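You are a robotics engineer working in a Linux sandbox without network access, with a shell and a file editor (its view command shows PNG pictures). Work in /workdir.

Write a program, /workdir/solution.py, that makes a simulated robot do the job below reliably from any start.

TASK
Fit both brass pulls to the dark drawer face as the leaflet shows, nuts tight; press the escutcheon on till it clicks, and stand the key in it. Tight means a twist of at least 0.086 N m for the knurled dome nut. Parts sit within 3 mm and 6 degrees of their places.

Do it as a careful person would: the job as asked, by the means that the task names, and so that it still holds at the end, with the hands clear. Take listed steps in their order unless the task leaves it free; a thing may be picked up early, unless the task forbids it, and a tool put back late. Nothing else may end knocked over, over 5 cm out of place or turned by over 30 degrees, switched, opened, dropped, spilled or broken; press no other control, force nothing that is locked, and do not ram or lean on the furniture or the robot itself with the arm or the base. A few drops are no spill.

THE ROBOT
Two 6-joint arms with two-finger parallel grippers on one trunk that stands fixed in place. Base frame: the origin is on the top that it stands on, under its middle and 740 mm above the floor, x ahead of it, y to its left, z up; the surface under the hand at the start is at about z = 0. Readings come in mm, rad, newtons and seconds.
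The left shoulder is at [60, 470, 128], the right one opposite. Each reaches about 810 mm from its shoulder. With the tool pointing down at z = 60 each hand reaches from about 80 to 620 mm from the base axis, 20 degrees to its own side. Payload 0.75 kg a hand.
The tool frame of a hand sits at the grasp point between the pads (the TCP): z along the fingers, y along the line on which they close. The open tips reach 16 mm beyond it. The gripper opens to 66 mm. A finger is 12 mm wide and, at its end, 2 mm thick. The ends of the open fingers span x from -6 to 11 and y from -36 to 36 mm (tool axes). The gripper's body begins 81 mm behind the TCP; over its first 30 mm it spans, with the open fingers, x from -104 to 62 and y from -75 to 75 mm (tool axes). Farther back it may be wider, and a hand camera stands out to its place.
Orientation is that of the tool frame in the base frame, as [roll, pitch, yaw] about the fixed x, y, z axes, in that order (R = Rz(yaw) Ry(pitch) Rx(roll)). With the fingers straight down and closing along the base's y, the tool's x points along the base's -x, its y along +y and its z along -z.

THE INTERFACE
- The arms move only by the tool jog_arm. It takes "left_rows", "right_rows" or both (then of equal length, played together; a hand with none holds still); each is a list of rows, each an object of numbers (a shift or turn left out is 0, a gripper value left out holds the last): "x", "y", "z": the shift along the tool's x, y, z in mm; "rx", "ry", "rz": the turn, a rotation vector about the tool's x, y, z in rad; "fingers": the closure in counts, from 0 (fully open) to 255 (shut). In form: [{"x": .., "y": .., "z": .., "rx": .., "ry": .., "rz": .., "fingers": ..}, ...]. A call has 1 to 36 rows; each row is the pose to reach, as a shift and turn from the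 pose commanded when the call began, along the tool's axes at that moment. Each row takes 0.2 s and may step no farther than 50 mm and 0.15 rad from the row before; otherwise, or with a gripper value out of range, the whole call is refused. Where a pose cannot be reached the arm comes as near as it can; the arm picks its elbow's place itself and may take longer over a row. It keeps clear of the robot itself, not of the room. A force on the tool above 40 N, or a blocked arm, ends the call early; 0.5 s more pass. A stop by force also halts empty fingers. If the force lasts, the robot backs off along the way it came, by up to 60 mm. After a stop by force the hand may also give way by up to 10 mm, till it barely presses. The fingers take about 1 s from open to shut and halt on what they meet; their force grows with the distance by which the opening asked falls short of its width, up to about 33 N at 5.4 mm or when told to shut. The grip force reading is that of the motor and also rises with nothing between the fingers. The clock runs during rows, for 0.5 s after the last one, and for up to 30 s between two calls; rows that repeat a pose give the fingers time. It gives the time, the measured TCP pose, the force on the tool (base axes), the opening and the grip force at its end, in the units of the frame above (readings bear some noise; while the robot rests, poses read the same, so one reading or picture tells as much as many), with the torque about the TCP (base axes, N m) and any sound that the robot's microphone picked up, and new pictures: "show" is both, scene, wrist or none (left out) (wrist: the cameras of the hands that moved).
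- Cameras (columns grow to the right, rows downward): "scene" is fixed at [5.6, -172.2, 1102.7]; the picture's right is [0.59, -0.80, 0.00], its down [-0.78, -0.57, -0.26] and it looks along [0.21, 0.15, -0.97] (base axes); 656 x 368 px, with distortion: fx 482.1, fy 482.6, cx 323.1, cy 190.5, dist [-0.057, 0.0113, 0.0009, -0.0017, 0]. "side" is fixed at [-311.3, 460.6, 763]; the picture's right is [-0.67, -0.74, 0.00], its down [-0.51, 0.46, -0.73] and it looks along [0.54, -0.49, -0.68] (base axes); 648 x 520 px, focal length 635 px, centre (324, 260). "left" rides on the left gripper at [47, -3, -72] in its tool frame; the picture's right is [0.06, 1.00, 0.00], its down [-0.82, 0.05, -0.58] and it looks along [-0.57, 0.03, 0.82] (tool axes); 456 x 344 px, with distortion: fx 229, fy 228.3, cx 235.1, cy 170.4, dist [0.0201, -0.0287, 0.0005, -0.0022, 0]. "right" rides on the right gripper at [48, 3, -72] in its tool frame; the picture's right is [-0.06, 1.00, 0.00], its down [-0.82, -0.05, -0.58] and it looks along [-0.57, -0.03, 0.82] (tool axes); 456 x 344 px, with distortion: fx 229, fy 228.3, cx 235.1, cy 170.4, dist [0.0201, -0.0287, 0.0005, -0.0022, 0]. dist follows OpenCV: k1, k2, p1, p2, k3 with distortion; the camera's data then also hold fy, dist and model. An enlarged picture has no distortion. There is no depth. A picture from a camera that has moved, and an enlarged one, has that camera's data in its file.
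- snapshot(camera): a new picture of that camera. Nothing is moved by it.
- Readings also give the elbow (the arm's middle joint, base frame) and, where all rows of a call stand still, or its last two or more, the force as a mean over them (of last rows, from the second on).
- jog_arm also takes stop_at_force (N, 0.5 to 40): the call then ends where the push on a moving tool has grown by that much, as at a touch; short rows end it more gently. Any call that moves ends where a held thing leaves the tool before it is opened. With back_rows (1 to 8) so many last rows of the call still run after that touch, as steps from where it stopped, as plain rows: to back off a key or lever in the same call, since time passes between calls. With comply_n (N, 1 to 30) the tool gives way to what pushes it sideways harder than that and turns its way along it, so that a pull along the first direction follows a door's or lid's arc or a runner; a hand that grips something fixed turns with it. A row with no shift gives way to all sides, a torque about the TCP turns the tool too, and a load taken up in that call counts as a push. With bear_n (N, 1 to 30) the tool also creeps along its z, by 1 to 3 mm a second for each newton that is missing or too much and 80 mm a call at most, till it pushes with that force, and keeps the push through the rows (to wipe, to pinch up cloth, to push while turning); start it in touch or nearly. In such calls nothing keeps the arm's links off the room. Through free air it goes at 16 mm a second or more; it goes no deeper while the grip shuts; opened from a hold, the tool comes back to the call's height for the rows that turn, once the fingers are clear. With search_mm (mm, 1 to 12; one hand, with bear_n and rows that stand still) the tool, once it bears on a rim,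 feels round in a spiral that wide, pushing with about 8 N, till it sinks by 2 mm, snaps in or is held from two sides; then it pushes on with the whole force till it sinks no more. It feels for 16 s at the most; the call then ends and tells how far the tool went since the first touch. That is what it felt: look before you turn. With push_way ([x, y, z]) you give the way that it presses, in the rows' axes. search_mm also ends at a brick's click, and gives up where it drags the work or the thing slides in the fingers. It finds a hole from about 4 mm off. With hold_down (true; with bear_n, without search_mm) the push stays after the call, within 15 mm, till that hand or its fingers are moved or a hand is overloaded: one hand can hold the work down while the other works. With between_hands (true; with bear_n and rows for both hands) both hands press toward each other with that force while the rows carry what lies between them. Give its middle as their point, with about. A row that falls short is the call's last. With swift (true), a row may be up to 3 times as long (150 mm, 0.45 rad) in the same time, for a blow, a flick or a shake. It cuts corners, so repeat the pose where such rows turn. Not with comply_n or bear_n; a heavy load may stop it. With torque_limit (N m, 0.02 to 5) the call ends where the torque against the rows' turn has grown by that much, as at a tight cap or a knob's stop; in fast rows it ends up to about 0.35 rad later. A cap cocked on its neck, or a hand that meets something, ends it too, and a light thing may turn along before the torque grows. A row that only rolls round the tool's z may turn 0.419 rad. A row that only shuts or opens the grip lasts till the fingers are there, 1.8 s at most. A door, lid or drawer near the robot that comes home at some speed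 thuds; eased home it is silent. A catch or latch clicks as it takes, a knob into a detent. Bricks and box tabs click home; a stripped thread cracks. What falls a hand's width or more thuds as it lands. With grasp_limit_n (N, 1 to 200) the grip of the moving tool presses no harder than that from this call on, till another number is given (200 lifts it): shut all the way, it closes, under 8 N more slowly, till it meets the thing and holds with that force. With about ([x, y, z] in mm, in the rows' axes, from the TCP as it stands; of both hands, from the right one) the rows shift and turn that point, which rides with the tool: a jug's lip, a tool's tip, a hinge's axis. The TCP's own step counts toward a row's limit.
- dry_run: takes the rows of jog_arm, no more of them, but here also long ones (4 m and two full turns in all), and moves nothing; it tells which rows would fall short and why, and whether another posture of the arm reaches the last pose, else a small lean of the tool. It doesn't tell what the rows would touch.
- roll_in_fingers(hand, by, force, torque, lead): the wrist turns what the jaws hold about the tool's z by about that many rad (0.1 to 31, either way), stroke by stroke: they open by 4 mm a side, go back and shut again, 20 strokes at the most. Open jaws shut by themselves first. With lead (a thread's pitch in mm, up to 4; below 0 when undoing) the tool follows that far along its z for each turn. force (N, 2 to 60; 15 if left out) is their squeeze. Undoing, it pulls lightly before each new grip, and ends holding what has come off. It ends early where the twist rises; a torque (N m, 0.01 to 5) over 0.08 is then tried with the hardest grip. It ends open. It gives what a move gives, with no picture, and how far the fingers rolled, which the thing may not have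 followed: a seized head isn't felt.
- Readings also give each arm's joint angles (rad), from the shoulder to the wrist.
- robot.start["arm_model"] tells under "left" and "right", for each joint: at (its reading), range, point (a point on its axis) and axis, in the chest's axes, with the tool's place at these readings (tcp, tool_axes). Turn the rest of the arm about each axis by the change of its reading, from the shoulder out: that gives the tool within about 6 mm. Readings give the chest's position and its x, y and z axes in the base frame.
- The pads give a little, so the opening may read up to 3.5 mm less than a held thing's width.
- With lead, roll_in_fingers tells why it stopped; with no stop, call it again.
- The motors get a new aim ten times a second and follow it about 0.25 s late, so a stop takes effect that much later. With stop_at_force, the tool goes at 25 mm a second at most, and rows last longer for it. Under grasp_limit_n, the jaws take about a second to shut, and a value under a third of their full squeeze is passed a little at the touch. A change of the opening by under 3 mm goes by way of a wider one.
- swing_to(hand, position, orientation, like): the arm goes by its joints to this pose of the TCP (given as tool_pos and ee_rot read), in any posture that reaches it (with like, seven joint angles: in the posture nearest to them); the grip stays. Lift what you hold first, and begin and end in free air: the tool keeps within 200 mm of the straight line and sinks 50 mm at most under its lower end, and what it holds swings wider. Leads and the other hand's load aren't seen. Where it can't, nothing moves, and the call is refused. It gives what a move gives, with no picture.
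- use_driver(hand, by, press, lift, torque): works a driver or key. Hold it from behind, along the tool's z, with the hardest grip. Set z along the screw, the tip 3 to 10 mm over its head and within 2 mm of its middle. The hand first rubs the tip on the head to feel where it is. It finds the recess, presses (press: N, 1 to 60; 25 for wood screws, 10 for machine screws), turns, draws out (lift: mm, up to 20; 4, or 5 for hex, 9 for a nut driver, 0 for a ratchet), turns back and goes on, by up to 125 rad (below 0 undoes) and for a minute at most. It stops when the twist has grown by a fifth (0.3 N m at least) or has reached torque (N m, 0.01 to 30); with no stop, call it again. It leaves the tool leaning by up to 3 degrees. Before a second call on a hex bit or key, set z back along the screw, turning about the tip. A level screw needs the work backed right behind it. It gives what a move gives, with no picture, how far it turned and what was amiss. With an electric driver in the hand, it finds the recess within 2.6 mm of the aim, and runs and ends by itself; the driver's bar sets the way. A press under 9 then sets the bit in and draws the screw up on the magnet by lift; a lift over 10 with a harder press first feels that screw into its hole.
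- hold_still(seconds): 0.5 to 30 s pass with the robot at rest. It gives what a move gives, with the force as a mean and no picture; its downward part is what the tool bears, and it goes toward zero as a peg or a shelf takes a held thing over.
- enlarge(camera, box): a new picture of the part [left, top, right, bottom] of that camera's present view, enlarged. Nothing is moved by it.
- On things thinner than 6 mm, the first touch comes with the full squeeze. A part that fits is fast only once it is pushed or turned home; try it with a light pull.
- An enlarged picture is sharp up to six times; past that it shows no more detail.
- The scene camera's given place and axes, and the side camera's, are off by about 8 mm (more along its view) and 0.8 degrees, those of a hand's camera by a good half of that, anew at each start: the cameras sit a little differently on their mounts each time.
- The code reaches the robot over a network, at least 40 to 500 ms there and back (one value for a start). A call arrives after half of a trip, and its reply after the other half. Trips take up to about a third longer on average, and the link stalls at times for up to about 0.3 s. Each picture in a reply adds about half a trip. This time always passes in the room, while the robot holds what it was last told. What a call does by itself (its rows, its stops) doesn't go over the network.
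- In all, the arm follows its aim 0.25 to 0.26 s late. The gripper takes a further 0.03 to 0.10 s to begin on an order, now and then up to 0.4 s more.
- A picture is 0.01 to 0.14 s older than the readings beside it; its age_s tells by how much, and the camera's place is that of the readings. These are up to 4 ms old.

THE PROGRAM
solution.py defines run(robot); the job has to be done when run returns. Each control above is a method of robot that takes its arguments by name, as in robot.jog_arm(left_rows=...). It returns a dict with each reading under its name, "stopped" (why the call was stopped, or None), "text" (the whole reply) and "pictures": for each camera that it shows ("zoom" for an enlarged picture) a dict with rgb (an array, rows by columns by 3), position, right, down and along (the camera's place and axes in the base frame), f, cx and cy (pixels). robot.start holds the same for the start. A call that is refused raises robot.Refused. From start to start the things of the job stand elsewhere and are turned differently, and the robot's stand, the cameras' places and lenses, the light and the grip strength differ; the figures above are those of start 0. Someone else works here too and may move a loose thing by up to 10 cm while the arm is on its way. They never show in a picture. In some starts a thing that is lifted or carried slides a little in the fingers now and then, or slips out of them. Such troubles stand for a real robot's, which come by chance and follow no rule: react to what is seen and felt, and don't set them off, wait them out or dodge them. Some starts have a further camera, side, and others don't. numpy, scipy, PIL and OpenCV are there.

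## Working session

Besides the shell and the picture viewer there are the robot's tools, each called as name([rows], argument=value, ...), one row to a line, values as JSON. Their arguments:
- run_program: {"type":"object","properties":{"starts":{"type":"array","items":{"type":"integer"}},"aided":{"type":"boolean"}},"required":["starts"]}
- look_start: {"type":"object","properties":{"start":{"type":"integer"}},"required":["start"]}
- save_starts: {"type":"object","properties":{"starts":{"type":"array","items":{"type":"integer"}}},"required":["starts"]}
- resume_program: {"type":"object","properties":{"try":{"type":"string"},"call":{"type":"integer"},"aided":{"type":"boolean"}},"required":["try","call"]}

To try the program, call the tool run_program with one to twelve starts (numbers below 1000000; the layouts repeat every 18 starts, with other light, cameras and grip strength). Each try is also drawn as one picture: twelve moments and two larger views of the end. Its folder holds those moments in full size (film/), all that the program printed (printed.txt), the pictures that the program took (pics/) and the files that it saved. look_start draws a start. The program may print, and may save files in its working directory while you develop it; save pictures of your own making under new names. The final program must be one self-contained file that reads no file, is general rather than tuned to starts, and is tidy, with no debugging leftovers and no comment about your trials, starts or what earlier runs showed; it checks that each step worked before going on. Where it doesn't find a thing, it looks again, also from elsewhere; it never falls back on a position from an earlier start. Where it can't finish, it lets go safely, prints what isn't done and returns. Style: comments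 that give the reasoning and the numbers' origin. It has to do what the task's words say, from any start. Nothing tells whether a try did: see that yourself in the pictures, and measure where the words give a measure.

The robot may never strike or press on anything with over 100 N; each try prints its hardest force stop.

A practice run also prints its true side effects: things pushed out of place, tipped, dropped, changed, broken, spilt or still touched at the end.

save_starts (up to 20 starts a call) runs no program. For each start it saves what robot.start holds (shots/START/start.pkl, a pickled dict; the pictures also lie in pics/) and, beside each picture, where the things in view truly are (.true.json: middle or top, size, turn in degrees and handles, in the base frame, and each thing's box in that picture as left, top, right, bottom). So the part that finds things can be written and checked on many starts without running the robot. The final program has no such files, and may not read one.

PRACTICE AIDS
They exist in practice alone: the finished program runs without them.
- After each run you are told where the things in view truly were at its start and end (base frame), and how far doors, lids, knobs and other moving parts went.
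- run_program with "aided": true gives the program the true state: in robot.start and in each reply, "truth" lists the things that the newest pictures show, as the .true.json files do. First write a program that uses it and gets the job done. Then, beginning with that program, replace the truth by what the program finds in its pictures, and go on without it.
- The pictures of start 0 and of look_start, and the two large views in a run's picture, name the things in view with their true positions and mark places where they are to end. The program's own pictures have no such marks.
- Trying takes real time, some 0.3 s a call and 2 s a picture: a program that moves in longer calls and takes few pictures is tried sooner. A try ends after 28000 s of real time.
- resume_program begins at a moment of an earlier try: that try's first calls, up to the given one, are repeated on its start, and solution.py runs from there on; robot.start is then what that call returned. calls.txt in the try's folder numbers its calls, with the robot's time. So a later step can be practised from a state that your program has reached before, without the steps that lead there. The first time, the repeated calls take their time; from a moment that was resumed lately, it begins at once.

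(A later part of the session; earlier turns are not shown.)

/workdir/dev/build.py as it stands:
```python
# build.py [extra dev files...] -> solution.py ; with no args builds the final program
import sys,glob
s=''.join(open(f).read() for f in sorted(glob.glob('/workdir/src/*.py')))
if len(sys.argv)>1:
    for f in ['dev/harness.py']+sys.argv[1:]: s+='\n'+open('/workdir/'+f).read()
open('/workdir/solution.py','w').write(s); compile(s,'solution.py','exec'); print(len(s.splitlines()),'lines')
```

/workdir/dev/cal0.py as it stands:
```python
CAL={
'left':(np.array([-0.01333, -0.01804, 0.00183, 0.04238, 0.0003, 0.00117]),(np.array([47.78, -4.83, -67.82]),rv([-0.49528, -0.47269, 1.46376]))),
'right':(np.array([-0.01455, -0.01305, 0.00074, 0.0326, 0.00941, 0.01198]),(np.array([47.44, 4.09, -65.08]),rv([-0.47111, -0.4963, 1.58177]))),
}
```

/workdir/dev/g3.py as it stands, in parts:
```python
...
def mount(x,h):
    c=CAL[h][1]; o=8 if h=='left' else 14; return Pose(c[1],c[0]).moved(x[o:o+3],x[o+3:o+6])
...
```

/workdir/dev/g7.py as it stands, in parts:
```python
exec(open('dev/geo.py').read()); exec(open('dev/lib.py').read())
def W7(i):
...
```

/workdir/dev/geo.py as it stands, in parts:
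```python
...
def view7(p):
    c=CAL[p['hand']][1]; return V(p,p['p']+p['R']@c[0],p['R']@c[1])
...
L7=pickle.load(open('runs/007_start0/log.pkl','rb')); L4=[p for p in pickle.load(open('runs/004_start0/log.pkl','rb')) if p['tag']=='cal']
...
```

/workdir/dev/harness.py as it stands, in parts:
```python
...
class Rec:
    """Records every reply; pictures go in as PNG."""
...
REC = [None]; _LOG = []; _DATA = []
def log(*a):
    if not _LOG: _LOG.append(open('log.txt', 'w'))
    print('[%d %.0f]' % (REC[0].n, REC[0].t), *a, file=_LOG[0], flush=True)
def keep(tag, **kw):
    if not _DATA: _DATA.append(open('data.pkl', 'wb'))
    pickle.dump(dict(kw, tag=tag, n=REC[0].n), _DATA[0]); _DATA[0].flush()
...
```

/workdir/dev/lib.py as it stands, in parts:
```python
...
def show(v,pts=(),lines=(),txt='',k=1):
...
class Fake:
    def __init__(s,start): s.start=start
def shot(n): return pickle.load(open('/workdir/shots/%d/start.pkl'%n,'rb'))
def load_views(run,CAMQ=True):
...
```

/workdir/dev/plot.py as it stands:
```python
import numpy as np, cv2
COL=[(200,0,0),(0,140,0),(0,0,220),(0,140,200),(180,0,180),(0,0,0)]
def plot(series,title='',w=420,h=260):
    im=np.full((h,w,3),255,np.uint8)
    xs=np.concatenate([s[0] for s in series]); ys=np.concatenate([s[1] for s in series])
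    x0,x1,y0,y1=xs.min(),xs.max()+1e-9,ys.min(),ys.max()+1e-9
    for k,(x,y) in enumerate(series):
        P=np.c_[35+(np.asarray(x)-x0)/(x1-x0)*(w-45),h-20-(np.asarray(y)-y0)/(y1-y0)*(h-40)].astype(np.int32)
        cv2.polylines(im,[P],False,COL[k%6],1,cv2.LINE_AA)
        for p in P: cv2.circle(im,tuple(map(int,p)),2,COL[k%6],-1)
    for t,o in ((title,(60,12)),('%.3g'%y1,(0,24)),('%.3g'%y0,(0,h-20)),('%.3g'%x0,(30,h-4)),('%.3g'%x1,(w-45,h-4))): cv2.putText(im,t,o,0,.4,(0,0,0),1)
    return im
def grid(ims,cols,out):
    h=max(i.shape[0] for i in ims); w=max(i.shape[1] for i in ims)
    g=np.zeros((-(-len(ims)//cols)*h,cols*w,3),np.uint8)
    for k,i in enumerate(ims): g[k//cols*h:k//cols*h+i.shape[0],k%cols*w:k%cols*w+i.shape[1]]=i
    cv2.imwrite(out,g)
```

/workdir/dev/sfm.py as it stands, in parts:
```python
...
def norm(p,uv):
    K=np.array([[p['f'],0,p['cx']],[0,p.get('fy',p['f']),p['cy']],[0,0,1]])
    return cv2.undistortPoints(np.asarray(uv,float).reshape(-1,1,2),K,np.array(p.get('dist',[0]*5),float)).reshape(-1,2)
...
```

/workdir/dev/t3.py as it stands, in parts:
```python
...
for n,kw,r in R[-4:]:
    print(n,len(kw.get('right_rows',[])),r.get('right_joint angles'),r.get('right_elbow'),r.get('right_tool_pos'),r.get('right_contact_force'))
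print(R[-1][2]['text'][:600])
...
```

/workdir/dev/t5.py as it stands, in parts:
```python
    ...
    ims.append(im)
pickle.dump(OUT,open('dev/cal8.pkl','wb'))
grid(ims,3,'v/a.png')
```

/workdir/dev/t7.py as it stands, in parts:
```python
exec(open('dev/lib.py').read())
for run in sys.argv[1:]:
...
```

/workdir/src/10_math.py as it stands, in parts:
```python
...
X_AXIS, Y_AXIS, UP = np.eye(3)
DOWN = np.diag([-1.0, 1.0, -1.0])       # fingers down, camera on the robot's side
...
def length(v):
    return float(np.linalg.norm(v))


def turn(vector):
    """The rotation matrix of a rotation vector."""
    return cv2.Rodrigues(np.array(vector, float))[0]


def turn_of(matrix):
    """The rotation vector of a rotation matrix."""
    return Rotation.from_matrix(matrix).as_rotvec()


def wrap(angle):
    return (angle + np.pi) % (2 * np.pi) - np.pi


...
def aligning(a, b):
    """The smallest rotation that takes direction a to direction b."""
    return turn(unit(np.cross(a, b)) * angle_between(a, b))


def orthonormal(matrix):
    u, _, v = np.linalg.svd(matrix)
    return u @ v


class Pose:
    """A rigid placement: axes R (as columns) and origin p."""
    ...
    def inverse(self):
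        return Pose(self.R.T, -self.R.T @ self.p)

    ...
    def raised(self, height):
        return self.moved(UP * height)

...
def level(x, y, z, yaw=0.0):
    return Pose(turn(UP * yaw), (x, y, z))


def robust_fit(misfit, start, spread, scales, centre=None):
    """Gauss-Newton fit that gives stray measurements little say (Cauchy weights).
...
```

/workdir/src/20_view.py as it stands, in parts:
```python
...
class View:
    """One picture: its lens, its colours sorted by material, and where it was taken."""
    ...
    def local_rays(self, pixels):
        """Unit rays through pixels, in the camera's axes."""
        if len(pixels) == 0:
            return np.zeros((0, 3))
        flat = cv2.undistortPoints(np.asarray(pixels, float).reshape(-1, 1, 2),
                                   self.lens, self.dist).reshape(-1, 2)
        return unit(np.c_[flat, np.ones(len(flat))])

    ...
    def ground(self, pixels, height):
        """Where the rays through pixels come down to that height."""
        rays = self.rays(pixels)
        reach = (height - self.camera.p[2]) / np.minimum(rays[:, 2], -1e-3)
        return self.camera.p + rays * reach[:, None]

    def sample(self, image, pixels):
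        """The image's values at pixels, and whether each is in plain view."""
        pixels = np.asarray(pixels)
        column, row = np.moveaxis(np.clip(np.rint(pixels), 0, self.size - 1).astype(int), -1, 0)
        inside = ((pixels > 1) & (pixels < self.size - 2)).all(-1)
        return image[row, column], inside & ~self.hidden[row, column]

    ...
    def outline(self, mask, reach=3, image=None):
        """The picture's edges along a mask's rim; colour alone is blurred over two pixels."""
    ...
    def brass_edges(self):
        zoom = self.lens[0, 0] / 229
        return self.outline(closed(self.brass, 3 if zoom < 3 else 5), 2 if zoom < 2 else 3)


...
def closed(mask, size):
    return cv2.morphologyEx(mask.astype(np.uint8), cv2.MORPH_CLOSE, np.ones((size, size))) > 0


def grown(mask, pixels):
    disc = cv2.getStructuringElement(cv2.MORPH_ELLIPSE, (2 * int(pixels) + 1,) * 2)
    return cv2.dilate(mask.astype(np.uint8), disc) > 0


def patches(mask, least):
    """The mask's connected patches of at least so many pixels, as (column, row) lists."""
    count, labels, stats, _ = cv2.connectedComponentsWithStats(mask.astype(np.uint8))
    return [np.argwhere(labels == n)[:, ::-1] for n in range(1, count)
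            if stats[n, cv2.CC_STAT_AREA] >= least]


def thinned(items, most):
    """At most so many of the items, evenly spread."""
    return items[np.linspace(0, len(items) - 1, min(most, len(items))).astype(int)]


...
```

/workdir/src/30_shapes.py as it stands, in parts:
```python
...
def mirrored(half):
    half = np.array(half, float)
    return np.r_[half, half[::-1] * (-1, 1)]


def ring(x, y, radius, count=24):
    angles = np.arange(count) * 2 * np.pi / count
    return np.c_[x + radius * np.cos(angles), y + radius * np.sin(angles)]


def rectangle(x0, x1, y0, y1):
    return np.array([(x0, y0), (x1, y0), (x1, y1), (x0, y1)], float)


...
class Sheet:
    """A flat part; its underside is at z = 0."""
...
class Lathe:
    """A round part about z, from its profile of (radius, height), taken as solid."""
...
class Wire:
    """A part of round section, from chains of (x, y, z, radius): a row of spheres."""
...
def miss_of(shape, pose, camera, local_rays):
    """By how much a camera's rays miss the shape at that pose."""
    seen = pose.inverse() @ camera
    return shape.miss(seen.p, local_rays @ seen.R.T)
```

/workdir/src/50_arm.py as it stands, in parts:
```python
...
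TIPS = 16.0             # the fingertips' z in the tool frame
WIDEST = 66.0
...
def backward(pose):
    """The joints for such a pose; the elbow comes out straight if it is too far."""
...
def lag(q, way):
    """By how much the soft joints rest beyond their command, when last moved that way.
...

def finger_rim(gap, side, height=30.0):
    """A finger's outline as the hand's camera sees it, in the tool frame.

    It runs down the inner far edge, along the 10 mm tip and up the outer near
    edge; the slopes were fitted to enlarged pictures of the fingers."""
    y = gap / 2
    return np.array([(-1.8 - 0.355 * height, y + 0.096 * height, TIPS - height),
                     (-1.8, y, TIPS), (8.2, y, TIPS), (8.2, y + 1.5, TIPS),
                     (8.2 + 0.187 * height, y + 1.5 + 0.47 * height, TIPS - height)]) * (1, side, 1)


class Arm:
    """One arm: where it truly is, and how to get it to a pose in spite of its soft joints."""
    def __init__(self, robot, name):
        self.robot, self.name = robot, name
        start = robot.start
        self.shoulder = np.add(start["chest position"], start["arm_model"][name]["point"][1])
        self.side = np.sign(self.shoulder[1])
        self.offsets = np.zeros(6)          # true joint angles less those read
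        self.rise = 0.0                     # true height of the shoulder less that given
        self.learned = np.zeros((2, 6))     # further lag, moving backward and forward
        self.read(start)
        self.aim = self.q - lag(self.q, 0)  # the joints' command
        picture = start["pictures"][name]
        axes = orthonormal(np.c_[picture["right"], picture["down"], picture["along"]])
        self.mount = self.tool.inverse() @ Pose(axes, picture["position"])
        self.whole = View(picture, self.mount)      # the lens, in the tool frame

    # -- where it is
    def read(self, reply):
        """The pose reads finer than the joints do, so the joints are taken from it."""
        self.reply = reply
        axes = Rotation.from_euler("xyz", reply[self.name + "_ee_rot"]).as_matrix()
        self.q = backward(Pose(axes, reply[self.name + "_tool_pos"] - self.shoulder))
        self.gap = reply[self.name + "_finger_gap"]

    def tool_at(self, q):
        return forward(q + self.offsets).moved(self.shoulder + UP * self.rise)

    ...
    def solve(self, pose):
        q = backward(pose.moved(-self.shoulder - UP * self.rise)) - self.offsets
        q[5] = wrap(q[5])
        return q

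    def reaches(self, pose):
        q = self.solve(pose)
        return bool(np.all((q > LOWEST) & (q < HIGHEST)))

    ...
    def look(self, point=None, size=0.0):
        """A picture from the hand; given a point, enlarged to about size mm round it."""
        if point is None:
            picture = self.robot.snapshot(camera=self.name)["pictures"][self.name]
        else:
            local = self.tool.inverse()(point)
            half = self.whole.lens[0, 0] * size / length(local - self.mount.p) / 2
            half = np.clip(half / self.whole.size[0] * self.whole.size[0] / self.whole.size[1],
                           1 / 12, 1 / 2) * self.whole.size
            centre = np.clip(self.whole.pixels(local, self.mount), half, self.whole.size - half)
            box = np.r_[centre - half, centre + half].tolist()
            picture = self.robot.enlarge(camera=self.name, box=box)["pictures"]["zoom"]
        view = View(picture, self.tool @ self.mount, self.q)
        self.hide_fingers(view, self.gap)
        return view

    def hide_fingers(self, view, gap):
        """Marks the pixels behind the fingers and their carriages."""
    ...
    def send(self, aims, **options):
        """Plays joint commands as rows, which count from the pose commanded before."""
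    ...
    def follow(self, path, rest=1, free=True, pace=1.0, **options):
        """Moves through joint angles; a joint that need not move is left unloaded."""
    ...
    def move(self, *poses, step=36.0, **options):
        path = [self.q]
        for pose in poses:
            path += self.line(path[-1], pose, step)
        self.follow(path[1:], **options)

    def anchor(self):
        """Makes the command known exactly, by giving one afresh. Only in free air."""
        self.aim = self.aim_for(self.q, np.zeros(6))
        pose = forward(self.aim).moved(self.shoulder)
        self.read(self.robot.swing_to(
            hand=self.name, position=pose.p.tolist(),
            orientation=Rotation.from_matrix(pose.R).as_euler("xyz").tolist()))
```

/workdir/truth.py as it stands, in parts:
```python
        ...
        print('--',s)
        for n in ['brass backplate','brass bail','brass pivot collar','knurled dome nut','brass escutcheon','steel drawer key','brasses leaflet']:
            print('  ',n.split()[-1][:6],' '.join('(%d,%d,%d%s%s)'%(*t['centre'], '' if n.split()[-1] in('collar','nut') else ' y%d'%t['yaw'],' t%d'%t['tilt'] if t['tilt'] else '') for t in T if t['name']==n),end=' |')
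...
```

```bash
cd /workdir && cat > src/40_parts.py <<'EOF'


# ---------------------------------------------------------------- the work
# Sizes in mm, measured in enlarged pictures. The drawer face and the parts share their
# axes when fitted: x along the row of studs, y away from the robot, z up.

FACE_HEIGHT = 38.0
FACE_HALF = np.array([174.0, 52.0])
STUD_HEIGHT = 21.0
STUD = Lathe([(0, 0), (2.5, 0), (2.5, 20.2), (1.7, STUD_HEIGHT), (0, STUD_HEIGHT)])
STUDS = np.array([(x, 4.0, 0.0) for x in (-142, -66, 66, 142)])
KEYHOLE = np.array([0.0, 12.0, 0.0])
PIN_HEIGHT = 5.5


class Kind:
    """A sort of part: its shape, and the attitudes that it may be found lying in."""

    def __init__(self, name, shape, attitudes):
        self.name, self.shape, self.attitudes = name, shape, attitudes
        self.round = isinstance(shape, Lathe)
        self.middle = (shape.cloud.min(0) + shape.cloud.max(0)) / 2
        self.size = 2 * np.linalg.norm(shape.cloud - self.middle, axis=1).max()


def turned_round(count, attitude=np.eye(3)):
    return [turn(UP * 2 * np.pi * n / count) @ attitude for n in range(count)]


ON_SIDE, ON_HEAD = turn(X_AXIS * np.pi / 2), turn(X_AXIS * np.pi)

# Origin: on the underside, between the holes.
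PLATE = Kind("backplate", Sheet(mirrored([
    (0, 28), (7, 25), (11, 19.6), (13, 19), (14.5, 19.5), (20.5, 23), (22, 23.2), (23, 22.3),
    (26.3, 16.5), (28, 14.8), (35, 13.2), (37, 13.2), (47, 17.4), (48.5, 17.1), (49.3, 15.8),
    (47, 6), (52, 1), (52.2, 0), (52, -1), (46, -6), (46.7, -12.6), (46.2, -14), (45, -14.6),
    (36, -13), (31, -19), (29.7, -19.6), (28.5, -19.3), (20, -15), (14.8, -20.7),
    (13.5, -21.3), (6, -19), (0, -24)]), [ring(38, 0, 3), ring(-38, 0, 3)], 2.0), turned_round(36))

# Origin: on the underside, in the round of the keyhole.
ESCUTCHEON = Kind("escutcheon", Sheet(mirrored([
    (0, 24), (3.3, 22), (5.3, 16.8), (6.3, 16.3), (7.3, 16.7), (9.7, 19.2), (10.5, 19.2),
    (11.2, 18.6), (12.7, 13), (16.3, 11.3), (17.7, 11.3), (22.6, 14.7), (23.6, 14.3), (22.5, 5),
    (25, 0), (22, -5), (22.2, -11.6), (21.4, -12.3), (17.1, -10.8), (14.7, -15.9), (13.8, -16.3),
    (9.6, -12.6), (7, -17.4), (6.1, -17.8), (2.8, -15.8), (0, -20)]),
    [ring(16, 0, 1.7), ring(-16, 0, 1.7), ring(0, 0, 3.3), rectangle(-1.7, 1.7, -10.6, 0)], 1.6),
    turned_round(48))

# Origin: between the pivot ends, on the wire's axis. Half of it, as (x, y, radius):
HALF_BAIL = [(31.5, 0, 2), (25, 0, 2), (22.2, -1.2, 2), (21, -4, 2), (21, -9, 2), (22.5, -12, 2),
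             (29.5, -18.5, 2), (31.5, -21.5, 2), (32, -24.5, 2), (31.3, -27.5, 2), (28, -33.5, 2),
             (25, -36.7, 2), (21, -38, 2), (14.5, -38, 2), (12.5, -38, 2.8), (11, -38, 2.6),
             (6, -38, 3.6), (4, -38, 4), (0, -38, 4)]
BAIL = Kind("bail", Wire(*([(side * x, y, 0, r) for x, y, r in HALF_BAIL] for side in (-1, 1))),
            turned_round(36))

# Origin: in the middle of the underside. The collar stands on its narrow neck.
COLLAR = Kind("collar", Lathe([(0, 0), (4, 0), (4, 5.3), (9, 5.3), (9, 11.7), (8.2, 12.5), (0, 12.5)]),
              [np.eye(3), ON_HEAD] + turned_round(8, ON_SIDE))
NUT = Kind("nut", Lathe([(0, 0), (7.3, 0), (7.3, 6.3), (6.8, 7.3), (5.9, 11), (4.2, 12.8),
                         (1.8, 13.7), (0, 14)]), [np.eye(3)] + turned_round(8, ON_SIDE))

# Origin: at the shank's foot. The oval bow and the bit lie in the y-z plane.
BOW_MIDDLE = 49.0
KEY = Kind("key", Wire([(0, 11 * np.sin(a), BOW_MIDDLE + 8.4 * np.cos(a), 2.05)
                        for a in np.linspace(0, 2 * np.pi, 41)],
                       [(0, 0, BOW_MIDDLE - 8.4, 2.2), (0, 0, 2.2, 2.2)]), turned_round(12))


# ---------------------------------------------------------------- fitting parts to pictures

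def shifted(kind, pose, x):
    """The pose shifted by x[:3] and turned by x[3:] about the part's middle, in its own axes."""
    return pose @ Pose(turn(x[3:]), x[:3] + kind.middle) @ Pose(p=-kind.middle)


def fit_edges(kind, pose, sights, spread, scales):
    """The pose at which the part's outline falls on the edges, given as (view, rays)."""
    def misfit(x):
        moved = shifted(kind, pose, x)
        return np.concatenate([miss_of(kind.shape, moved, view.camera, rays) for view, rays in sights])
    return shifted(kind, pose, robust_fit(misfit, np.zeros(6), spread, scales)[0])


def edges_near(kind, pose, view, within, most=150):
    """(view, rays) for the brass edges that pass near the part's outline."""
    rays = view.local_rays(view.brass_edges)
    offset = view.camera.inverse()(pose(kind.middle))
    rays = rays[np.linalg.norm(np.cross(rays, offset), axis=1) < kind.size / 2 + within]
    return view, thinned(rays[np.abs(miss_of(kind.shape, pose, view.camera, rays)) < within], most)


def misses_round(kind, pose, view, count=90):
    """A grid of pixels in plain view round the part, and how far their rays miss it."""
    corners = view.pixels(pose(kind.shape.cloud))
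    low, high = corners.min(0), corners.max(0)
    low, high = low - 0.12 * (high - low).max(), high + 0.12 * (high - low).max()
    pixels = np.stack(np.meshgrid(*np.linspace(low, high, count).T), -1).reshape(-1, 2)
    pixels = pixels[view.sample(view.hidden, pixels)[1]]
    return pixels, miss_of(kind.shape, pose, view.camera, view.local_rays(pixels))


def agreement(kind, pose, views):
    """How well the part at that pose explains the pictures: 1 if it is all brass just
    inside its outline and none just outside, 0 if there is no telling the two apart."""
    scores = []
    for view in views:
        pixels, miss = misses_round(kind, pose, view)
        brass = view.sample(view.brass, pixels)[0]
        inside, outside = (miss < -0.2) & (miss > -1.6), (miss > 0.3) & (miss < 1.7)
        if min(inside.sum(), outside.sum()) > 20:
            scores.append(brass[inside].mean() - brass[outside].mean())
    return float(np.mean(scores)) if scores else 0.0
EOF
python - <<'EOF'
s=open('/workdir/src/50_arm.py').read()
s=s.replace('''        self.read(start)
        self.aim = self.q - lag(self.q, 0)  # the joints' command
        picture = start["pictures"][name]
        axes = orthonormal(np.c_[picture["right"], picture["down"], picture["along"]])
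        self.mount = self.tool.inverse() @ Pose(axes, picture["position"])
        self.whole = View(picture, self.mount)      # the lens, in the tool frame
''','''        self.bias = np.zeros(3)             # of the position reading, against the pictures' data
        self.read(start)
        self.aim = self.q - lag(self.q, 0)  # the joints' command
        # Where the readings put the camera on the hand (the place is their mean over
        # many turns of the wrist), and where it truly sits.
        picture = start["pictures"][name]
        self.given_mount = Pose(self.tool.R.T @ given_camera(picture).R, (47.5, -2.85 * self.side, -71.7))
        self.mount = self.given_mount
        self.whole = View(picture, None)    # for its lens
''').replace('''        self.reply = reply
        axes = Rotation.from_euler("xyz", reply[self.name + "_ee_rot"]).as_matrix()
        self.q = backward(Pose(axes, reply[self.name + "_tool_pos"] - self.shoulder))
''','''        self.reply = reply
        axes = Rotation.from_euler("xyz", reply[self.name + "_ee_rot"]).as_matrix()
        self.q = backward(Pose(axes, reply[self.name + "_tool_pos"] + self.bias - self.shoulder))
''').replace('''        view = View(picture, self.tool @ self.mount, self.q)
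''','''        # The picture's own data are later and steadier than the last reading.
        tool = given_camera(picture) @ self.given_mount.inverse()
        self.bias += 0.25 * np.clip(tool.p - self.reply[self.name + "_tool_pos"] - self.bias, -1, 1)
        self.q = backward(tool.moved(-self.shoulder))
        view = View(picture, self.tool @ self.mount, self.q)
''').replace('''def finger_rim(''','''def given_camera(picture):
    return Pose(orthonormal(np.c_[picture["right"], picture["down"], picture["along"]]), picture["position"])


def finger_rim(''').replace('''                self.aim = self.q - lag(self.q, 0)
                raise''','''                self.aim = self.q       # a stop makes the measured pose the command
                raise''').replace('''            half = np.clip(half / self.whole.size[0] * self.whole.size[0] / self.whole.size[1],
                           1 / 12, 1 / 2) * self.whole.size
''','''            half = np.clip(half / self.whole.size[1], 1 / 12, 1 / 2) * self.whole.size
''')
s+='''
    def levers(self, q, point):
        """How a point that rides with the tool moves with each of the three big joints."""
        here = self.tool_at(q)(point)
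        return np.array([(self.tool_at(q + 1e-4 * e)(point) - here) / 1e-4 for e in np.eye(6)[:3]]).T

    def pinned(self, pose, point, slack=0.012):
        """Joints that put a point (tool axes) where the pose has it.

        The wrist joints stick and then jump by 0.008 rad, or 1.6 mm at the fingers.
        Those that are nearly right stay as they are and the big joints make up for them."""
        q = self.solve(pose)
        q[3:] = np.where(np.abs(q - self.q)[3:] < slack, self.q[3:], q[3:])
        for _ in range(2):
            q[:3] += np.linalg.solve(self.levers(q, point), pose(point) - self.tool_at(q)(point))
        return q

    def settle(self, pose, point, above, within=0.3, tries=8):
        """Holds a point above where the pose has it, so that the shoulder alone, in
        lowering it, takes it there. Gives the mm by which it would still miss."""
        for attempt in range(tries + 1):
            goal = self.pinned(pose, point)
            levers = self.levers(goal, point)
            down = levers[:, 1] / -levers[2, 1]
            error = self.tool(point) - pose(point)
            miss = error + down * error[2]
            turned = np.abs(goal - self.q)[3:].max() > 0
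            if attempt == tries or (length(miss) < within and abs(error[2] - above) < 1.5 and not turned):
                return length(miss)
            goal[1] += above / levers[2, 1]
            # Waist and elbow move in steps too: one that is good enough is left alone.
            sideways = levers[:2] + np.outer(down[:2], levers[2])
            good = np.abs(goal - self.q)[:3] * np.linalg.norm(sideways, axis=0) < 0.7 * within
            good[1] = abs(error[2] - above) < 1 and good[2]
            goal[:3] = np.where(good & ~turned, self.q[:3], goal[:3])
            self.follow([goal])

    def sink(self, depth, point):
        """Lowers a point by the shoulder alone. What it meets holds it back at little force."""
        goal = self.q.copy()
        goal[1] -= depth / self.levers(goal, point)[2, 1]
        self.follow(np.linspace(self.q, goal, 2 + int(abs(depth) / 3))[1:], free=False)

    def grip(self, gap, **options):
        """Opens or shuts the fingers to about that gap; the counts are from trials in air."""
        counts = np.interp(gap, (0, 9.9, 21.9, 34.8, 50.7, WIDEST), (255, 215, 170, 120, 60, 0))
        self.send([self.aim] * 2, fingers=int(counts), **options)
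'''
open('/workdir/src/50_arm.py','w').write(s)
EOF
cat > src/65_finding.py <<'EOF'


# ---------------------------------------------------------------- finding parts

def meeting_point(origins, rays):
    """The point nearest to all the rays."""
    across = [np.eye(3) - np.outer(ray, ray) for ray in rays]
    return np.linalg.solve(sum(across), sum(a @ o for a, o in zip(across, origins)))


def brass_patch(view, point, within):
    """The pixels of the brass patch that comes nearest to a point, if near enough."""
    scale = view.lens[0, 0] / length(point - view.camera.p)         # pixels per mm
    found = patches(closed(view.brass & ~view.hidden, 3 + int(scale)), 40 * scale ** 2)
    gaps = [length(patch.mean(0) - view.pixels(point)) / scale for patch in found]
    return found[np.argmin(gaps)] if found and min(gaps) < within else None


def identify(views, point, kinds):
    """What lies near a point, from pictures taken side by side: (agreement, kind, pose)."""
    found = [brass_patch(view, point, 30) for view in views]
    if any(patch is None for patch in found):
        return 0.0, None, None
    middle = meeting_point([view.camera.p for view in views],
                           [view.rays([patch.mean(0)])[0] for view, patch in zip(views, found)])
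    middle[2] = np.clip(middle[2], 2, 45)
    sights, extents = [], []
    for view, patch in zip(views, found):
        mask = np.zeros(view.hidden.shape, bool)
        mask[patch[:, 1], patch[:, 0]] = True
        near = view.sample(grown(mask, 3), view.brass_edges)[0]
        sights.append((view, view.local_rays(thinned(view.brass_edges[near], 120))))
        extents.append(cv2.minEnclosingCircle(np.float32(view.ground(thinned(patch, 800), middle[2])[:, :2])))
    middle[:2] = np.mean([centre for centre, _ in extents], axis=0)
    size = 2 * max(radius for _, radius in extents)
    results = []
    for kind in kinds:
        if not 0.7 < size / kind.size < 1.35:
            continue
        poses = [Pose(axes, middle - axes @ kind.middle) for axes in kind.attitudes]
        costs = [np.mean(np.minimum(np.abs(miss_of(kind.shape, pose, sights[0][0].camera, sights[0][1])), 4))
                 for pose in poses]
        for n in np.argsort(costs)[:5]:
            spread = [5, 5, 5, 0.25, 0.25, 1e-3 if kind.round else 0.25]
            pose = fit_edges(kind, poses[n], sights, spread, [3, 2, 1, 1, 0.5, 0.5, 0.3, 0.2])
            results.append((agreement(kind, pose, views), kind, pose))
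    return max(results, key=lambda result: result[0], default=(0.0, None, None))
EOF
cat > dev/t8.py <<'EOF'
exec(open('dev/geo.py').read()); exec(open('dev/lib.py').read()); import time
st=shot(0); AR={h:Arm(Fake(st),h) for h in('left','right')}
def W7(i):
    a=view7(L7[i]); v=View(L7[i],Pose(a.R,a.C)); A=AR[L7[i]['hand']]; c=CAL[A.name][1]; A.mount=Pose(c[1],c[0]); A.hide_fingers(v,66); return v
ims=[]
for ids,P in (((1,5),(264,273,22)),((9,11),(182,193,5)),((42,44),(232,-111,8)),((45,47),(181,-108,8)),((59,63),(289,-384,12))):
    VV=[W7(i) for i in ids]; t=time.time(); s,k,pose=identify(VV,np.array(P,float),[PLATE,BAIL,ESCUTCHEON,COLLAR,NUT]); print(round(s,2),k and k.name,pose and (pose.p,pose.yaw*57.3,pose.tilt*57.3),time.time()-t)
    for v in VV:
        px,m=misses_round(k,pose,v,250); e=edges_near(k,pose,v,1,400)[1]; r=miss_of(k.shape,pose,v.camera,e); print('   ',np.median(r).round(2),np.median(np.abs(r)).round(2))
        ims.append(show(v,[v.brass_edges[::3],px[np.abs(m)<k.size/600]]))
grid(ims,4,'v/a.png')
EOF
python dev/t8.py
```

```text
0.94 backplate (array([263.45, 270.41,  21.39]), -90.43764571718694, 0.9707799014162859) 0.4739992618560791
    0.05 0.19
    0.01 0.14
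0.73 bail (array([166.09, 180.96,   6.58]), 116.09734424016406, 1.0589745692731773) 1.1233906745910645
    -0.16 0.35
    0.01 0.35
0.9 collar (array([ 239.82, -111.22,   17.36]), -96.3495107177803, 124.34854931805157) 3.6518211364746094
    0.05 0.23
    0.11 0.25
0.0 None None 0.03016948699951172Traceback (most recent call last):
  File "/workdir/dev/t8.py", line 9, in <module>
    px,m=misses_round(k,pose,v,250); e=edges_near(k,pose,v,1,400)[1]; r=miss_of(k.shape,pose,v.camera,e); print('   ',np.median(r).round(2),np.median(np.abs(r)).round(2))
         ~~~~~~~~~~~~^^^^^^^^^^^^^^
  File "/workdir/src/40_parts.py", line 95, in misses_round
    corners = view.pixels(pose(kind.shape.cloud))
                               ^^^^^^^^^^
AttributeError: 'NoneType' object has no attribute 'shape'
```

View /workdir/v/a.png

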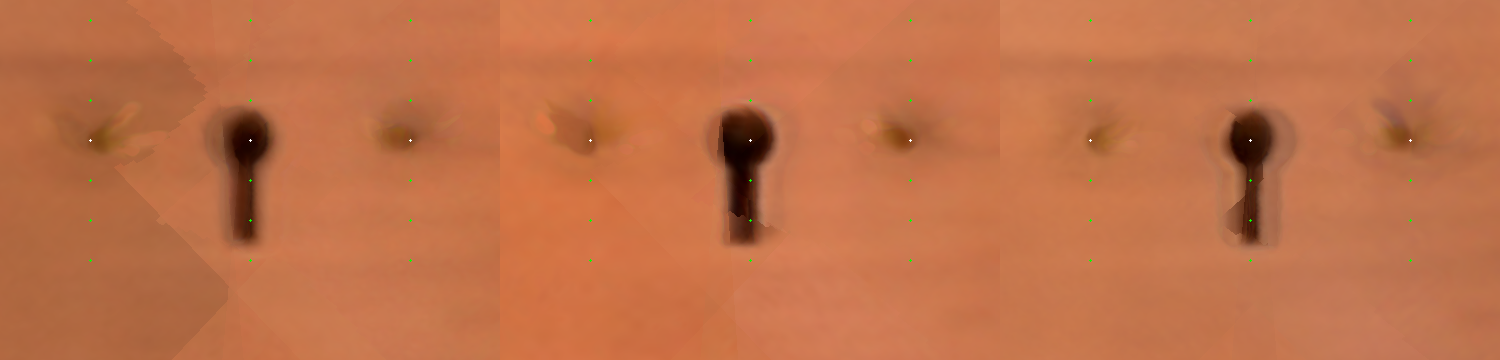

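```bash
cd /workdir && python - <<'EOF'
import pickle,numpy as np
C=pickle.load(open('dev/cal8.pkl','rb')); out={}
for run,(p,yaw,A) in C.items():
    n=int(run.split('start')[1]); st=pickle.load(open('shots/%d/start.pkl'%n,'rb'))
    out[round(st['left_tool_pos'][0])]=(n,p.round(3).tolist(),round(yaw,5),[(o.round(5).tolist(),round(float(r),3),R.round(5).tolist(),t.round(3).tolist()) for o,r,R,t in A])
open('dev/cal8.py','w').write('CAL8='+repr(out)+'''
def preset(robot):
    n,p,yaw,A=min(CAL8.items(),key=lambda kv:abs(kv[0]-robot.start['left_tool_pos'][0]))[1]
    arms=[Arm(robot,h) for h in('left','right')]
    for a,(o,r,R,t) in zip(arms,A):
        a.offsets=np.array(o); a.rise=r; a.mount=Pose(orthonormal(np.array(R)),t)
        a.given_mount.R=turn((-.4902,-.4612,1.4594) if a.side>0 else (-.4696,-.4979,1.5742))
    return n,arms,level(*p,yaw)
''')
print(out.keys())
EOF
cat > dev/xlib.py <<'EOF'
def polar(a,hd,r,z,t):
    P=turn(UP*-a.side*np.radians(hd)); return Pose(P@turn(Y_AXIS*np.radians(t))@DOWN,a.shoulder*[1,1,0]+P@[r,0,z])
def sight(arm,P,dist,yaw,tilt,off=0.26):
    R=turn(UP*yaw)@turn(Y_AXIS*tilt)@DOWN
    return Pose(R,P-R@(arm.mount.p+dist*np.array([-np.sin(off),0,np.cos(off)])))
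def P3(p): return '%s y%.1f t%.1f'%(p.p,p.yaw*57.3,p.tilt*57.3)
def see(a,*args,what=''):
    v=a.look(*args); keep('view',arm=a.name,q=a.q,what=what,gap=a.gap); return v
def locate(a,kind,pose,yaw=0,dist=170):
    P=pose(kind.middle); s=sight(a,P,dist,yaw,0); V=[]
    a.move(Pose(a.tool.R,[*a.tool.p[:2],max(a.tool.p[2],130)]))
    for y in(-35,35): a.move(s@Pose(p=(0,y,0))); V.append(see(a,P,125,what='look'))
    if not kind.round: sc,_,pose=identify(V,P,[kind])
    else:
        for w in(6,3,1): pose=fit_edges(kind,pose,[edges_near(kind,pose,v,w) for v in V],[4,4,3,1e-3,1e-3,1e-3],[w/2,w/4,w/8])
    log('located',kind.name,P3(pose),'%.2f'%agreement(kind,pose,V)); return pose
def tipgrip(point,yaw=0,x=3.2):
    R=turn(UP*yaw)@DOWN; return Pose(R,np.array(point,float)-R@(x,0,TIPS))
def inhand(a,kind,held,tilt=.03):
    v=see(a,(a.tool@held)(kind.middle),kind.size*1.3,what='hand'); pose=a.tool@held
    for w in(4,2,1): pose=fit_edges(kind,pose,[edges_near(kind,pose,v,w)],[2,2,.7,tilt,tilt,1e-3 if kind.round else .05],[w/2,w/4,w/8])
    h=a.tool.inverse()@pose; d=held.inverse()@h
    log(' inhand',kind.name,'moved',d.p,turn_of(d.R)*57.3,'at',h.p,'agree %.2f'%agreement(kind,pose,[v]),'gap',a.gap); return h
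def pick(a,kind,pose,tool,opening):
    a.grip(opening); a.move(Pose(tool.R,[*tool.p[:2],max(a.tool.p[2],tool.p[2]+40)]),tool.raised(25))
    tip=np.array([3,0,TIPS]); a.move(tool.raised(12),step=6)
    m=a.settle(tool,tip,12,within=.6); a.move(tool.raised(2),step=4); m=a.settle(tool,tip,1.5,within=.6); a.sink(a.tool(tip)[2]-tool(tip)[2],tip)
    log('pick err',a.tool(tip)-tool(tip)); held=a.tool.inverse()@pose
    a.grip(0); log(' shut gap',a.gap,'force',a.reply[a.name+'_gripper_force'],'err',a.tool(tip)-tool(tip))
    a.move(Pose(tool.R,tool.p+UP*12),step=6); a.move(Pose(tool.R,[*tool.p[:2],115])); return inhand(a,kind,held)
def probe(a,kind,held,goal,offsets,top,push=12,clear=45):
    """goal: part pose seated; top: height above seat at which it first touches"""
    for off in offsets:
        g=goal.raised(top).moved(off)@held.inverse(); pt=held.p
        a.move(g.raised(8),step=12); n=REC[0].n; m=a.settle(g,pt,2.5); n=REC[0].n-n; e0=a.tool(pt)-goal.raised(top).p
        a.sink(2.5+push/2,pt); e1=a.tool(pt)-goal.raised(top).p
        a.sink(push,pt); e2=a.tool(pt)-goal.raised(top).p
        log('probe',off[:2],'settle %.2f in %d'%(m,n),e0,'->',e1,'->',e2,'F',a.reply[a.name+'_contact_force'])
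        see(a,a.tool(pt),kind.size*1.5,what='probe')
        a.move(Pose(g.R,[*a.tool.p[:2],g.p[2]+6]),step=4,free=False); a.move(g.raised(clear)); held=inhand(a,kind,held)
    return held
def place(a,kind,held,goal,top,opening,push=5):
    g=goal.raised(top)@held.inverse(); pt=held.p
    a.move(g.raised(8),step=12); m=a.settle(g,pt,2.5); a.sink(7,pt); log('place %.2f'%m,a.tool(pt)-goal.p)
    if top>5: a.move((goal@held.inverse()).raised(1),step=4,free=False); log('  down',a.tool(pt)-goal.p)
    a.sink(push,pt); log('  seated',a.tool(pt)-goal.p,a.reply[a.name+'_contact_force'])
    a.move(a.tool,free=False); a.grip(opening)
def roundgoal(a,held,at,yaw):
    R=turn(UP*yaw)@DOWN; R=aligning(R@held.R[:,2],UP)@R; return Pose(R@held.R,at)
EOF
cat > dev/x2.py <<'EOF'
def ring_of(*sizes):
    return [np.array([s*np.cos(k*2.1),s*np.sin(k*2.1),0]) for k,s in enumerate(sizes)]
def small(R,kind,at,stud,z,offs,top,zt):
    pose=locate(R,kind,level(*at)); held=pick(R,kind,pose,tipgrip(pose((0,0,zt)),0,0 if kind is NUT else 2),34)
    goal=roundgoal(R,held,stud+UP*z,np.pi/2); R.move((goal@held.inverse()).raised(65-z)); held=inhand(R,kind,held)
    held=probe(R,kind,held,goal,offs,top,clear=45-top-z+21); return held,roundgoal(R,held,stud+UP*z,np.pi/2)
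def screw(R,held,goal):
    g=goal@held.inverse(); R.move(g.raised(8),step=12); R.settle(g,held.p,2.5); R.sink(10,held.p); log('nut on',R.tool(held.p)-goal.p)
    for k in range(4):
        r=R.robot.roll_in_fingers(hand=R.name,by=12.,force=15.,torque=0.12,lead=0.8); R.read(r); log(r['text'].replace('\n',' | ')[-700:]); log(R.tool(held.p)-goal.p,R.q)
        see(R,goal.p,45,what='nut')
    R.aim=R.q; R.move(R.tool.raised(60),free=False); see(R,goal.p,70,what='nut'); R.anchor()
def run(robot):
    robot=REC[0]=Rec(robot); n,(L,R),face=preset(robot)
    for a in(L,R): a.anchor(); a.move(polar(a,15,330,240,0))
    if n==0:
        pose=locate(L,PLATE,level(264,273,19,-1.57))
        held=pick(L,PLATE,pose,tipgrip(pose((0,2,-1.5)),pose.yaw),66)
        goal=face@Pose(p=(-104,4,0)); L.move((goal@held.inverse()).raised(60)); held=inhand(L,PLATE,held)
        held=probe(L,PLATE,held,goal,ring_of(0,1,1.5,2),21,clear=25); place(L,PLATE,held,goal,21,66); L.move(L.tool.raised(90)); see(L,goal.p,130,what='done')
        pose=locate(L,BAIL,level(182,193,4)); yaw=wrap(pose.yaw*2+1.5)/2-.75
        held=pick(L,BAIL,pose,tipgrip(pose((0,-38,-3.3)),yaw),24)
        goal=face@Pose(p=(-104,4,4)); g=goal@held.inverse(); log('bail',L.reaches(g)); L.move(g.raised(70)); held=inhand(L,BAIL,held)
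        place(L,BAIL,held,goal,4,18); L.move(L.tool.raised(90)); see(L,goal.p,130,what='done'); L.move(polar(L,15,330,240,0))
        stud=face(STUDS[1])
        held,goal=small(R,COLLAR,(232,-111,0),stud,2,[],19,5.5); place(R,COLLAR,held,goal,19,30); R.move(R.tool.raised(70)); see(R,goal.p,70,what='done')
        held,goal=small(R,NUT,(181,-108,0),stud,21,[],0,.7); screw(R,held,goal)
    if n==7:
        stud=face(STUDS[2])
        held,goal=small(R,COLLAR,(213,-170,0),stud,0,ring_of(0,.6,1,1.5,2),21,5.5); place(R,COLLAR,held,goal,21,30); R.move(R.tool.raised(70)); see(R,goal.p,70,what='done')
        held,goal=small(R,NUT,(195,-277,0),stud,21,ring_of(0,.6,1,1.5,2),0,.7); screw(R,held,goal)
    if n==10:
        pose=locate(R,ESCUTCHEON,level(296,-280,9)); yaw=pose.yaw+np.pi
        held=pick(R,ESCUTCHEON,pose,tipgrip(pose((0,2,-.7)),yaw),58)
        goal=face@Pose(p=KEYHOLE); R.move((goal@held.inverse()).raised(60)); held=inhand(R,ESCUTCHEON,held)
        held=probe(R,ESCUTCHEON,held,goal,ring_of(0,1,1.5),5.5,push=8,clear=25); place(R,ESCUTCHEON,held,goal,5.5,58); R.move(R.tool.raised(30)); see(R,goal.p,70,what='done')
        R.grip(14); g=tipgrip(goal((0,0,1.6)),0); tip=np.array([3.2,0,TIPS]); R.move(g.raised(10)); R.settle(g,tip,6)
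        for d in(2,0,-3,-6,-10,-15,-20,-30,-40):
            R.move(g.raised(d),step=5,free=False); log('press',d,R.tool(tip)-g(tip),R.reply['right_contact_force'],R.reply['text'].split('chest')[-1][-150:].replace('\n','|') if 'click' in R.reply['text'] else '')
            if 'click' in R.reply['text']: break
        R.move(g.raised(40)); see(R,goal.p,70,what='done'); R.grip(30)
        key=level(362,-356,11,-1.57); R.move(tipgrip((362,-356,130)))
        for y in(-60,60): R.move(sight(R,key((0,0,45)),170,0,0)@Pose(p=(0,y,0))); see(R,key((0,0,45)),90,what='key')
        tool=tipgrip(key((0,0,BOW_MIDDLE-9))); R.move(tool.raised(45)); see(R,key((0,0,45)),70,what='key'); R.settle(tool,tip,45,within=.6); R.move(tool,step=5); R.grip(0); log('key gap',R.gap)
        R.move(tool.raised(35),step=4,free=False); R.move(tool.raised(70)); see(R,R.tool((0,0,30)),70,what='keyhand')
        R.move(tipgrip((250,-200,170))); see(R,R.tool((0,0,30)),70,what='keyhand')
        held=tool.inverse()@key; g=goal.raised(1.6)@held.inverse(); R.move(g.raised(40)); see(R,R.tool((0,0,35)),70,what='keyhand'); R.move(g.raised(5),step=8); see(R,goal.p,50,what='keyhand')
        R.settle(g,held.p,2.5); R.sink(8,held.p); log('key',R.tool(held.p)-goal.p); R.move(g.raised(-25),step=4,free=False); log('key',R.tool(held.p)-goal.p); see(R,goal.p,70,what='keyhand')
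EOF
python dev/build.py dev/cal8.py dev/xlib.py dev/x2.py
```

```text
dict_keys([342, 288, 347])
1060 lines
```

run_program(starts=[0,7,10])

```text
start 0: the program ran to its end; ended at 256 s after 184 calls; force stops 0; side effects: none; picture: runs/009_start0/film.png
truly, at the start (base frame, mm): brass backplate middle [264.0, 273.0, 22.0], turned -91.0 degrees; brass bail middle [182.0, 193.0, 3.0], turned 118.0 degrees; brass backplate middle [344.0, 230.0, 22.0], turned -106.0 degrees; brass bail middle [193.0, 348.0, 3.0], turned 79.0 degrees; brass pivot collar middle [232.0, -111.0, 6.0], turned 123.0 degrees; brass pivot collar middle [338.0, -319.0, 15.0], turned -172.0 degrees; brass pivot collar middle [433.0, -373.0, 6.0], turned 175.0 degrees; brass pivot collar middle [321.0, -469.0, 15.0], turned -122.0 degrees; steel drawer key middle [363.0, -456.0, 41.0], turned -90.0 degrees; knurled dome nut middle [379.0, -87.0, 7.0], turned -153.0 degrees; knurled dome nut middle [181.0, -108.0, 7.0], turned -96.0 degrees; knurled dome nut middle [119.0, -166.0, 7.0], turned 129.0 degrees; knurled dome nut middle [197.0, -527.0, 7.0], turned -42.0 degrees; brass escutcheon middle [289.0, -384.0, 10.0], turned -112.0 degrees; brasses leaflet middle [553.0, -115.0, 133.0], turned -87.0 degrees; work gloves middle [598.0, 349.0, 13.0], turned -70.0 degrees
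truly, at the end (base frame, mm): brass backplate middle [322.0, 5.0, 39.0], turned -90.0 degrees; brass bail middle [300.0, 5.0, 40.0], turned -90.0 degrees; brass backplate middle [344.0, 230.0, 22.0], turned -106.0 degrees; brass bail middle [193.0, 348.0, 3.0], turned 79.0 degrees; brass pivot collar middle [319.0, -33.0, 44.0], turned -156.0 degrees; brass pivot collar middle [338.0, -319.0, 15.0], turned -172.0 degrees; brass pivot collar middle [433.0, -373.0, 6.0], turned 175.0 degrees; brass pivot collar middle [321.0, -469.0, 15.0], turned -122.0 degrees; steel drawer key middle [363.0, -456.0, 41.0], turned -90.0 degrees; knurled dome nut middle [379.0, -87.0, 7.0], turned -153.0 degrees; knurled dome nut middle [299.0, -75.0, 43.0], turned -39.0 degrees; knurled dome nut middle [119.0, -166.0, 7.0], turned 129.0 degrees; knurled dome nut middle [197.0, -527.0, 7.0], turned -42.0 degrees; brass escutcheon middle [289.0, -384.0, 10.0], turned -112.0 degrees; brasses leaflet middle [553.0, -115.0, 133.0], turned -87.0 degrees; work gloves middle [598.0, 349.0, 13.0], turned -70.0 degrees

start 7: the program ran to its end; ended at 331 s after 206 calls; force stops 0; side effects: br nut1 is still touched; picture: runs/009_start7/film.png
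truly, at the start (base frame, mm): brass backplate middle [272.0, 285.0, 22.0], turned -90.0 degrees; brass bail middle [168.0, 32.0, 3.0], turned 64.0 degrees; brass backplate middle [369.0, 271.0, 21.0], turned -85.0 degrees; brass bail middle [190.0, 286.0, 7.0], turned -6.0 degrees; brass pivot collar middle [391.0, -99.0, 6.0], turned 159.0 degrees; brass pivot collar middle [213.0, -170.0, 6.0], turned -93.0 degrees; brass pivot collar middle [294.0, -368.0, 15.0], turned -99.0 degrees; brass pivot collar middle [315.0, -428.0, 15.0], turned 178.0 degrees; steel drawer key middle [363.0, -456.0, 41.0], turned -90.0 degrees; knurled dome nut middle [37.0, -330.0, 7.0], turned 2.0 degrees; knurled dome nut middle [195.0, -277.0, 7.0], turned -77.0 degrees; knurled dome nut middle [541.0, -407.0, 7.0], turned 40.0 degrees; knurled dome nut middle [475.0, -457.0, 7.0], turned 104.0 degrees; brass escutcheon middle [362.0, -350.0, 20.0], turned -95.0 degrees; brasses leaflet middle [563.0, -97.0, 133.0], turned -83.0 degrees
truly, at the end (base frame, mm): brass backplate middle [272.0, 285.0, 22.0], turned -90.0 degrees; brass bail middle [168.0, 32.0, 3.0], turned 64.0 degrees; brass backplate middle [369.0, 271.0, 21.0], turned -85.0 degrees; brass bail middle [190.0, 286.0, 7.0], turned -6.0 degrees; brass pivot collar middle [391.0, -99.0, 6.0], turned 159.0 degrees; brass pivot collar middle [325.0, -143.0, 42.0], turned 63.0 degrees; brass pivot collar middle [294.0, -368.0, 15.0], turned -99.0 degrees; brass pivot collar middle [315.0, -428.0, 15.0], turned 178.0 degrees; steel drawer key middle [363.0, -456.0, 41.0], turned -90.0 degrees; knurled dome nut middle [37.0, -330.0, 7.0], turned 2.0 degrees; knurled dome nut middle [315.0, -172.0, 106.0], turned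 -11.0 degrees; knurled dome nut middle [541.0, -407.0, 7.0], turned 40.0 degrees; knurled dome nut middle [475.0, -457.0, 7.0], turned 104.0 degrees; brass escutcheon middle [362.0, -350.0, 20.0], turned -95.0 degrees; brasses leaflet middle [563.0, -97.0, 133.0], turned -83.0 degrees; work gloves middle [598.0, 349.0, 13.0], turned -70.0 degrees

start 10: the program crashed; ended at 132 s after 99 calls; force stops 1, the hardest at 45 N; side effects: none; picture: runs/009_start10/film.png
truly, at the start (base frame, mm): brass backplate middle [269.0, 370.0, 22.0], turned -91.0 degrees; brass bail middle [179.0, 64.0, 3.0], turned 169.0 degrees; brass backplate middle [354.0, 371.0, 22.0], turned -83.0 degrees; brass bail middle [182.0, 300.0, 3.0], turned 129.0 degrees; brass pivot collar middle [401.0, -268.0, 15.0], turned -77.0 degrees; brass pivot collar middle [232.0, -3.0, 6.0], turned 178.0 degrees; brass pivot collar middle [431.0, -185.0, 6.0], turned -69.0 degrees; brass pivot collar middle [72.0, -205.0, 6.0], turned 0.0 degrees; steel drawer key middle [363.0, -356.0, 41.0], turned -90.0 degrees; knurled dome nut middle [124.0, -292.0, 7.0], turned 80.0 degrees; knurled dome nut middle [132.0, -19.0, 7.0], turned -41.0 degrees; knurled dome nut middle [381.0, -32.0, 7.0], turned 122.0 degrees; knurled dome nut middle [354.0, -463.0, 7.0], turned 69.0 degrees; brass escutcheon middle [296.0, -280.0, 10.0], turned -125.0 degrees; brasses leaflet middle [579.0, 60.0, 133.0], turned -91.0 degrees
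truly, at the end (base frame, mm): brass backplate middle [269.0, 370.0, 22.0], turned -91.0 degrees; brass bail middle [179.0, 64.0, 3.0], turned 169.0 degrees; brass backplate middle [354.0, 371.0, 22.0], turned -83.0 degrees; brass bail middle [182.0, 300.0, 3.0], turned 129.0 degrees; brass pivot collar middle [401.0, -268.0, 15.0], turned -77.0 degrees; brass pivot collar middle [232.0, -3.0, 6.0], turned 178.0 degrees; brass pivot collar middle [431.0, -185.0, 6.0], turned -69.0 degrees; brass pivot collar middle [72.0, -205.0, 6.0], turned 0.0 degrees; steel drawer key middle [363.0, -356.0, 41.0], turned -90.0 degrees; knurled dome nut middle [124.0, -292.0, 7.0], turned 80.0 degrees; knurled dome nut middle [132.0, -19.0, 7.0], turned -41.0 degrees; knurled dome nut middle [381.0, -32.0, 7.0], turned 122.0 degrees; knurled dome nut middle [354.0, -463.0, 7.0], turned 69.0 degrees; brass escutcheon middle [328.0, 0.0, 37.0], turned -90.0 degrees; brasses leaflet middle [579.0, 60.0, 133.0], turned -91.0 degrees; work gloves middle [598.0, 449.0, 13.0], turned -70.0 degrees
Traceback (most recent call last):
  File "solution.py", line 1051, in run
    R.move(g.raised(d),step=5,free=False); log('press',d,R.tool(tip)-g(tip),R.reply['right_contact_force'],R.reply['text'].split('chest')[-1][-150:].replace('\n','|') if 'click' in R.reply['text'] else '')
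    ~~~~~~^^^^^^^^^^^^^^^^^^^^^^^^^^^^^^^
  File "solution.py", line 675, in move
    self.follow(path[1:], **options)
    ~~~~~~~~~~~^^^^^^^^^^^^^^^^^^^^^
  File "solution.py", line 950, in _follow_logged
    try: _follow(s, path, **kw)
         ~~~~~~~^^^^^^^^^^^^^^^
  File "solution.py", line 651, in follow
    self.send(aims[1:] + aims[-1:] * rest, **options)
    ~~~~~~~~~^^^^^^^^^^^^^^^^^^^^^^^^^^^^^^^^^^^^^^^^
  File "solution.py", line 634, in send
    raise Trouble(f"the {self.name} arm stopped: {self.reply['stopped']}")
<run_path>.Trouble: the right arm stopped: stopped in row 11 (right hand): the force on the tool passed its limit at 45 N (the readings are from after the stop); the commanded pose is now the measured one
```

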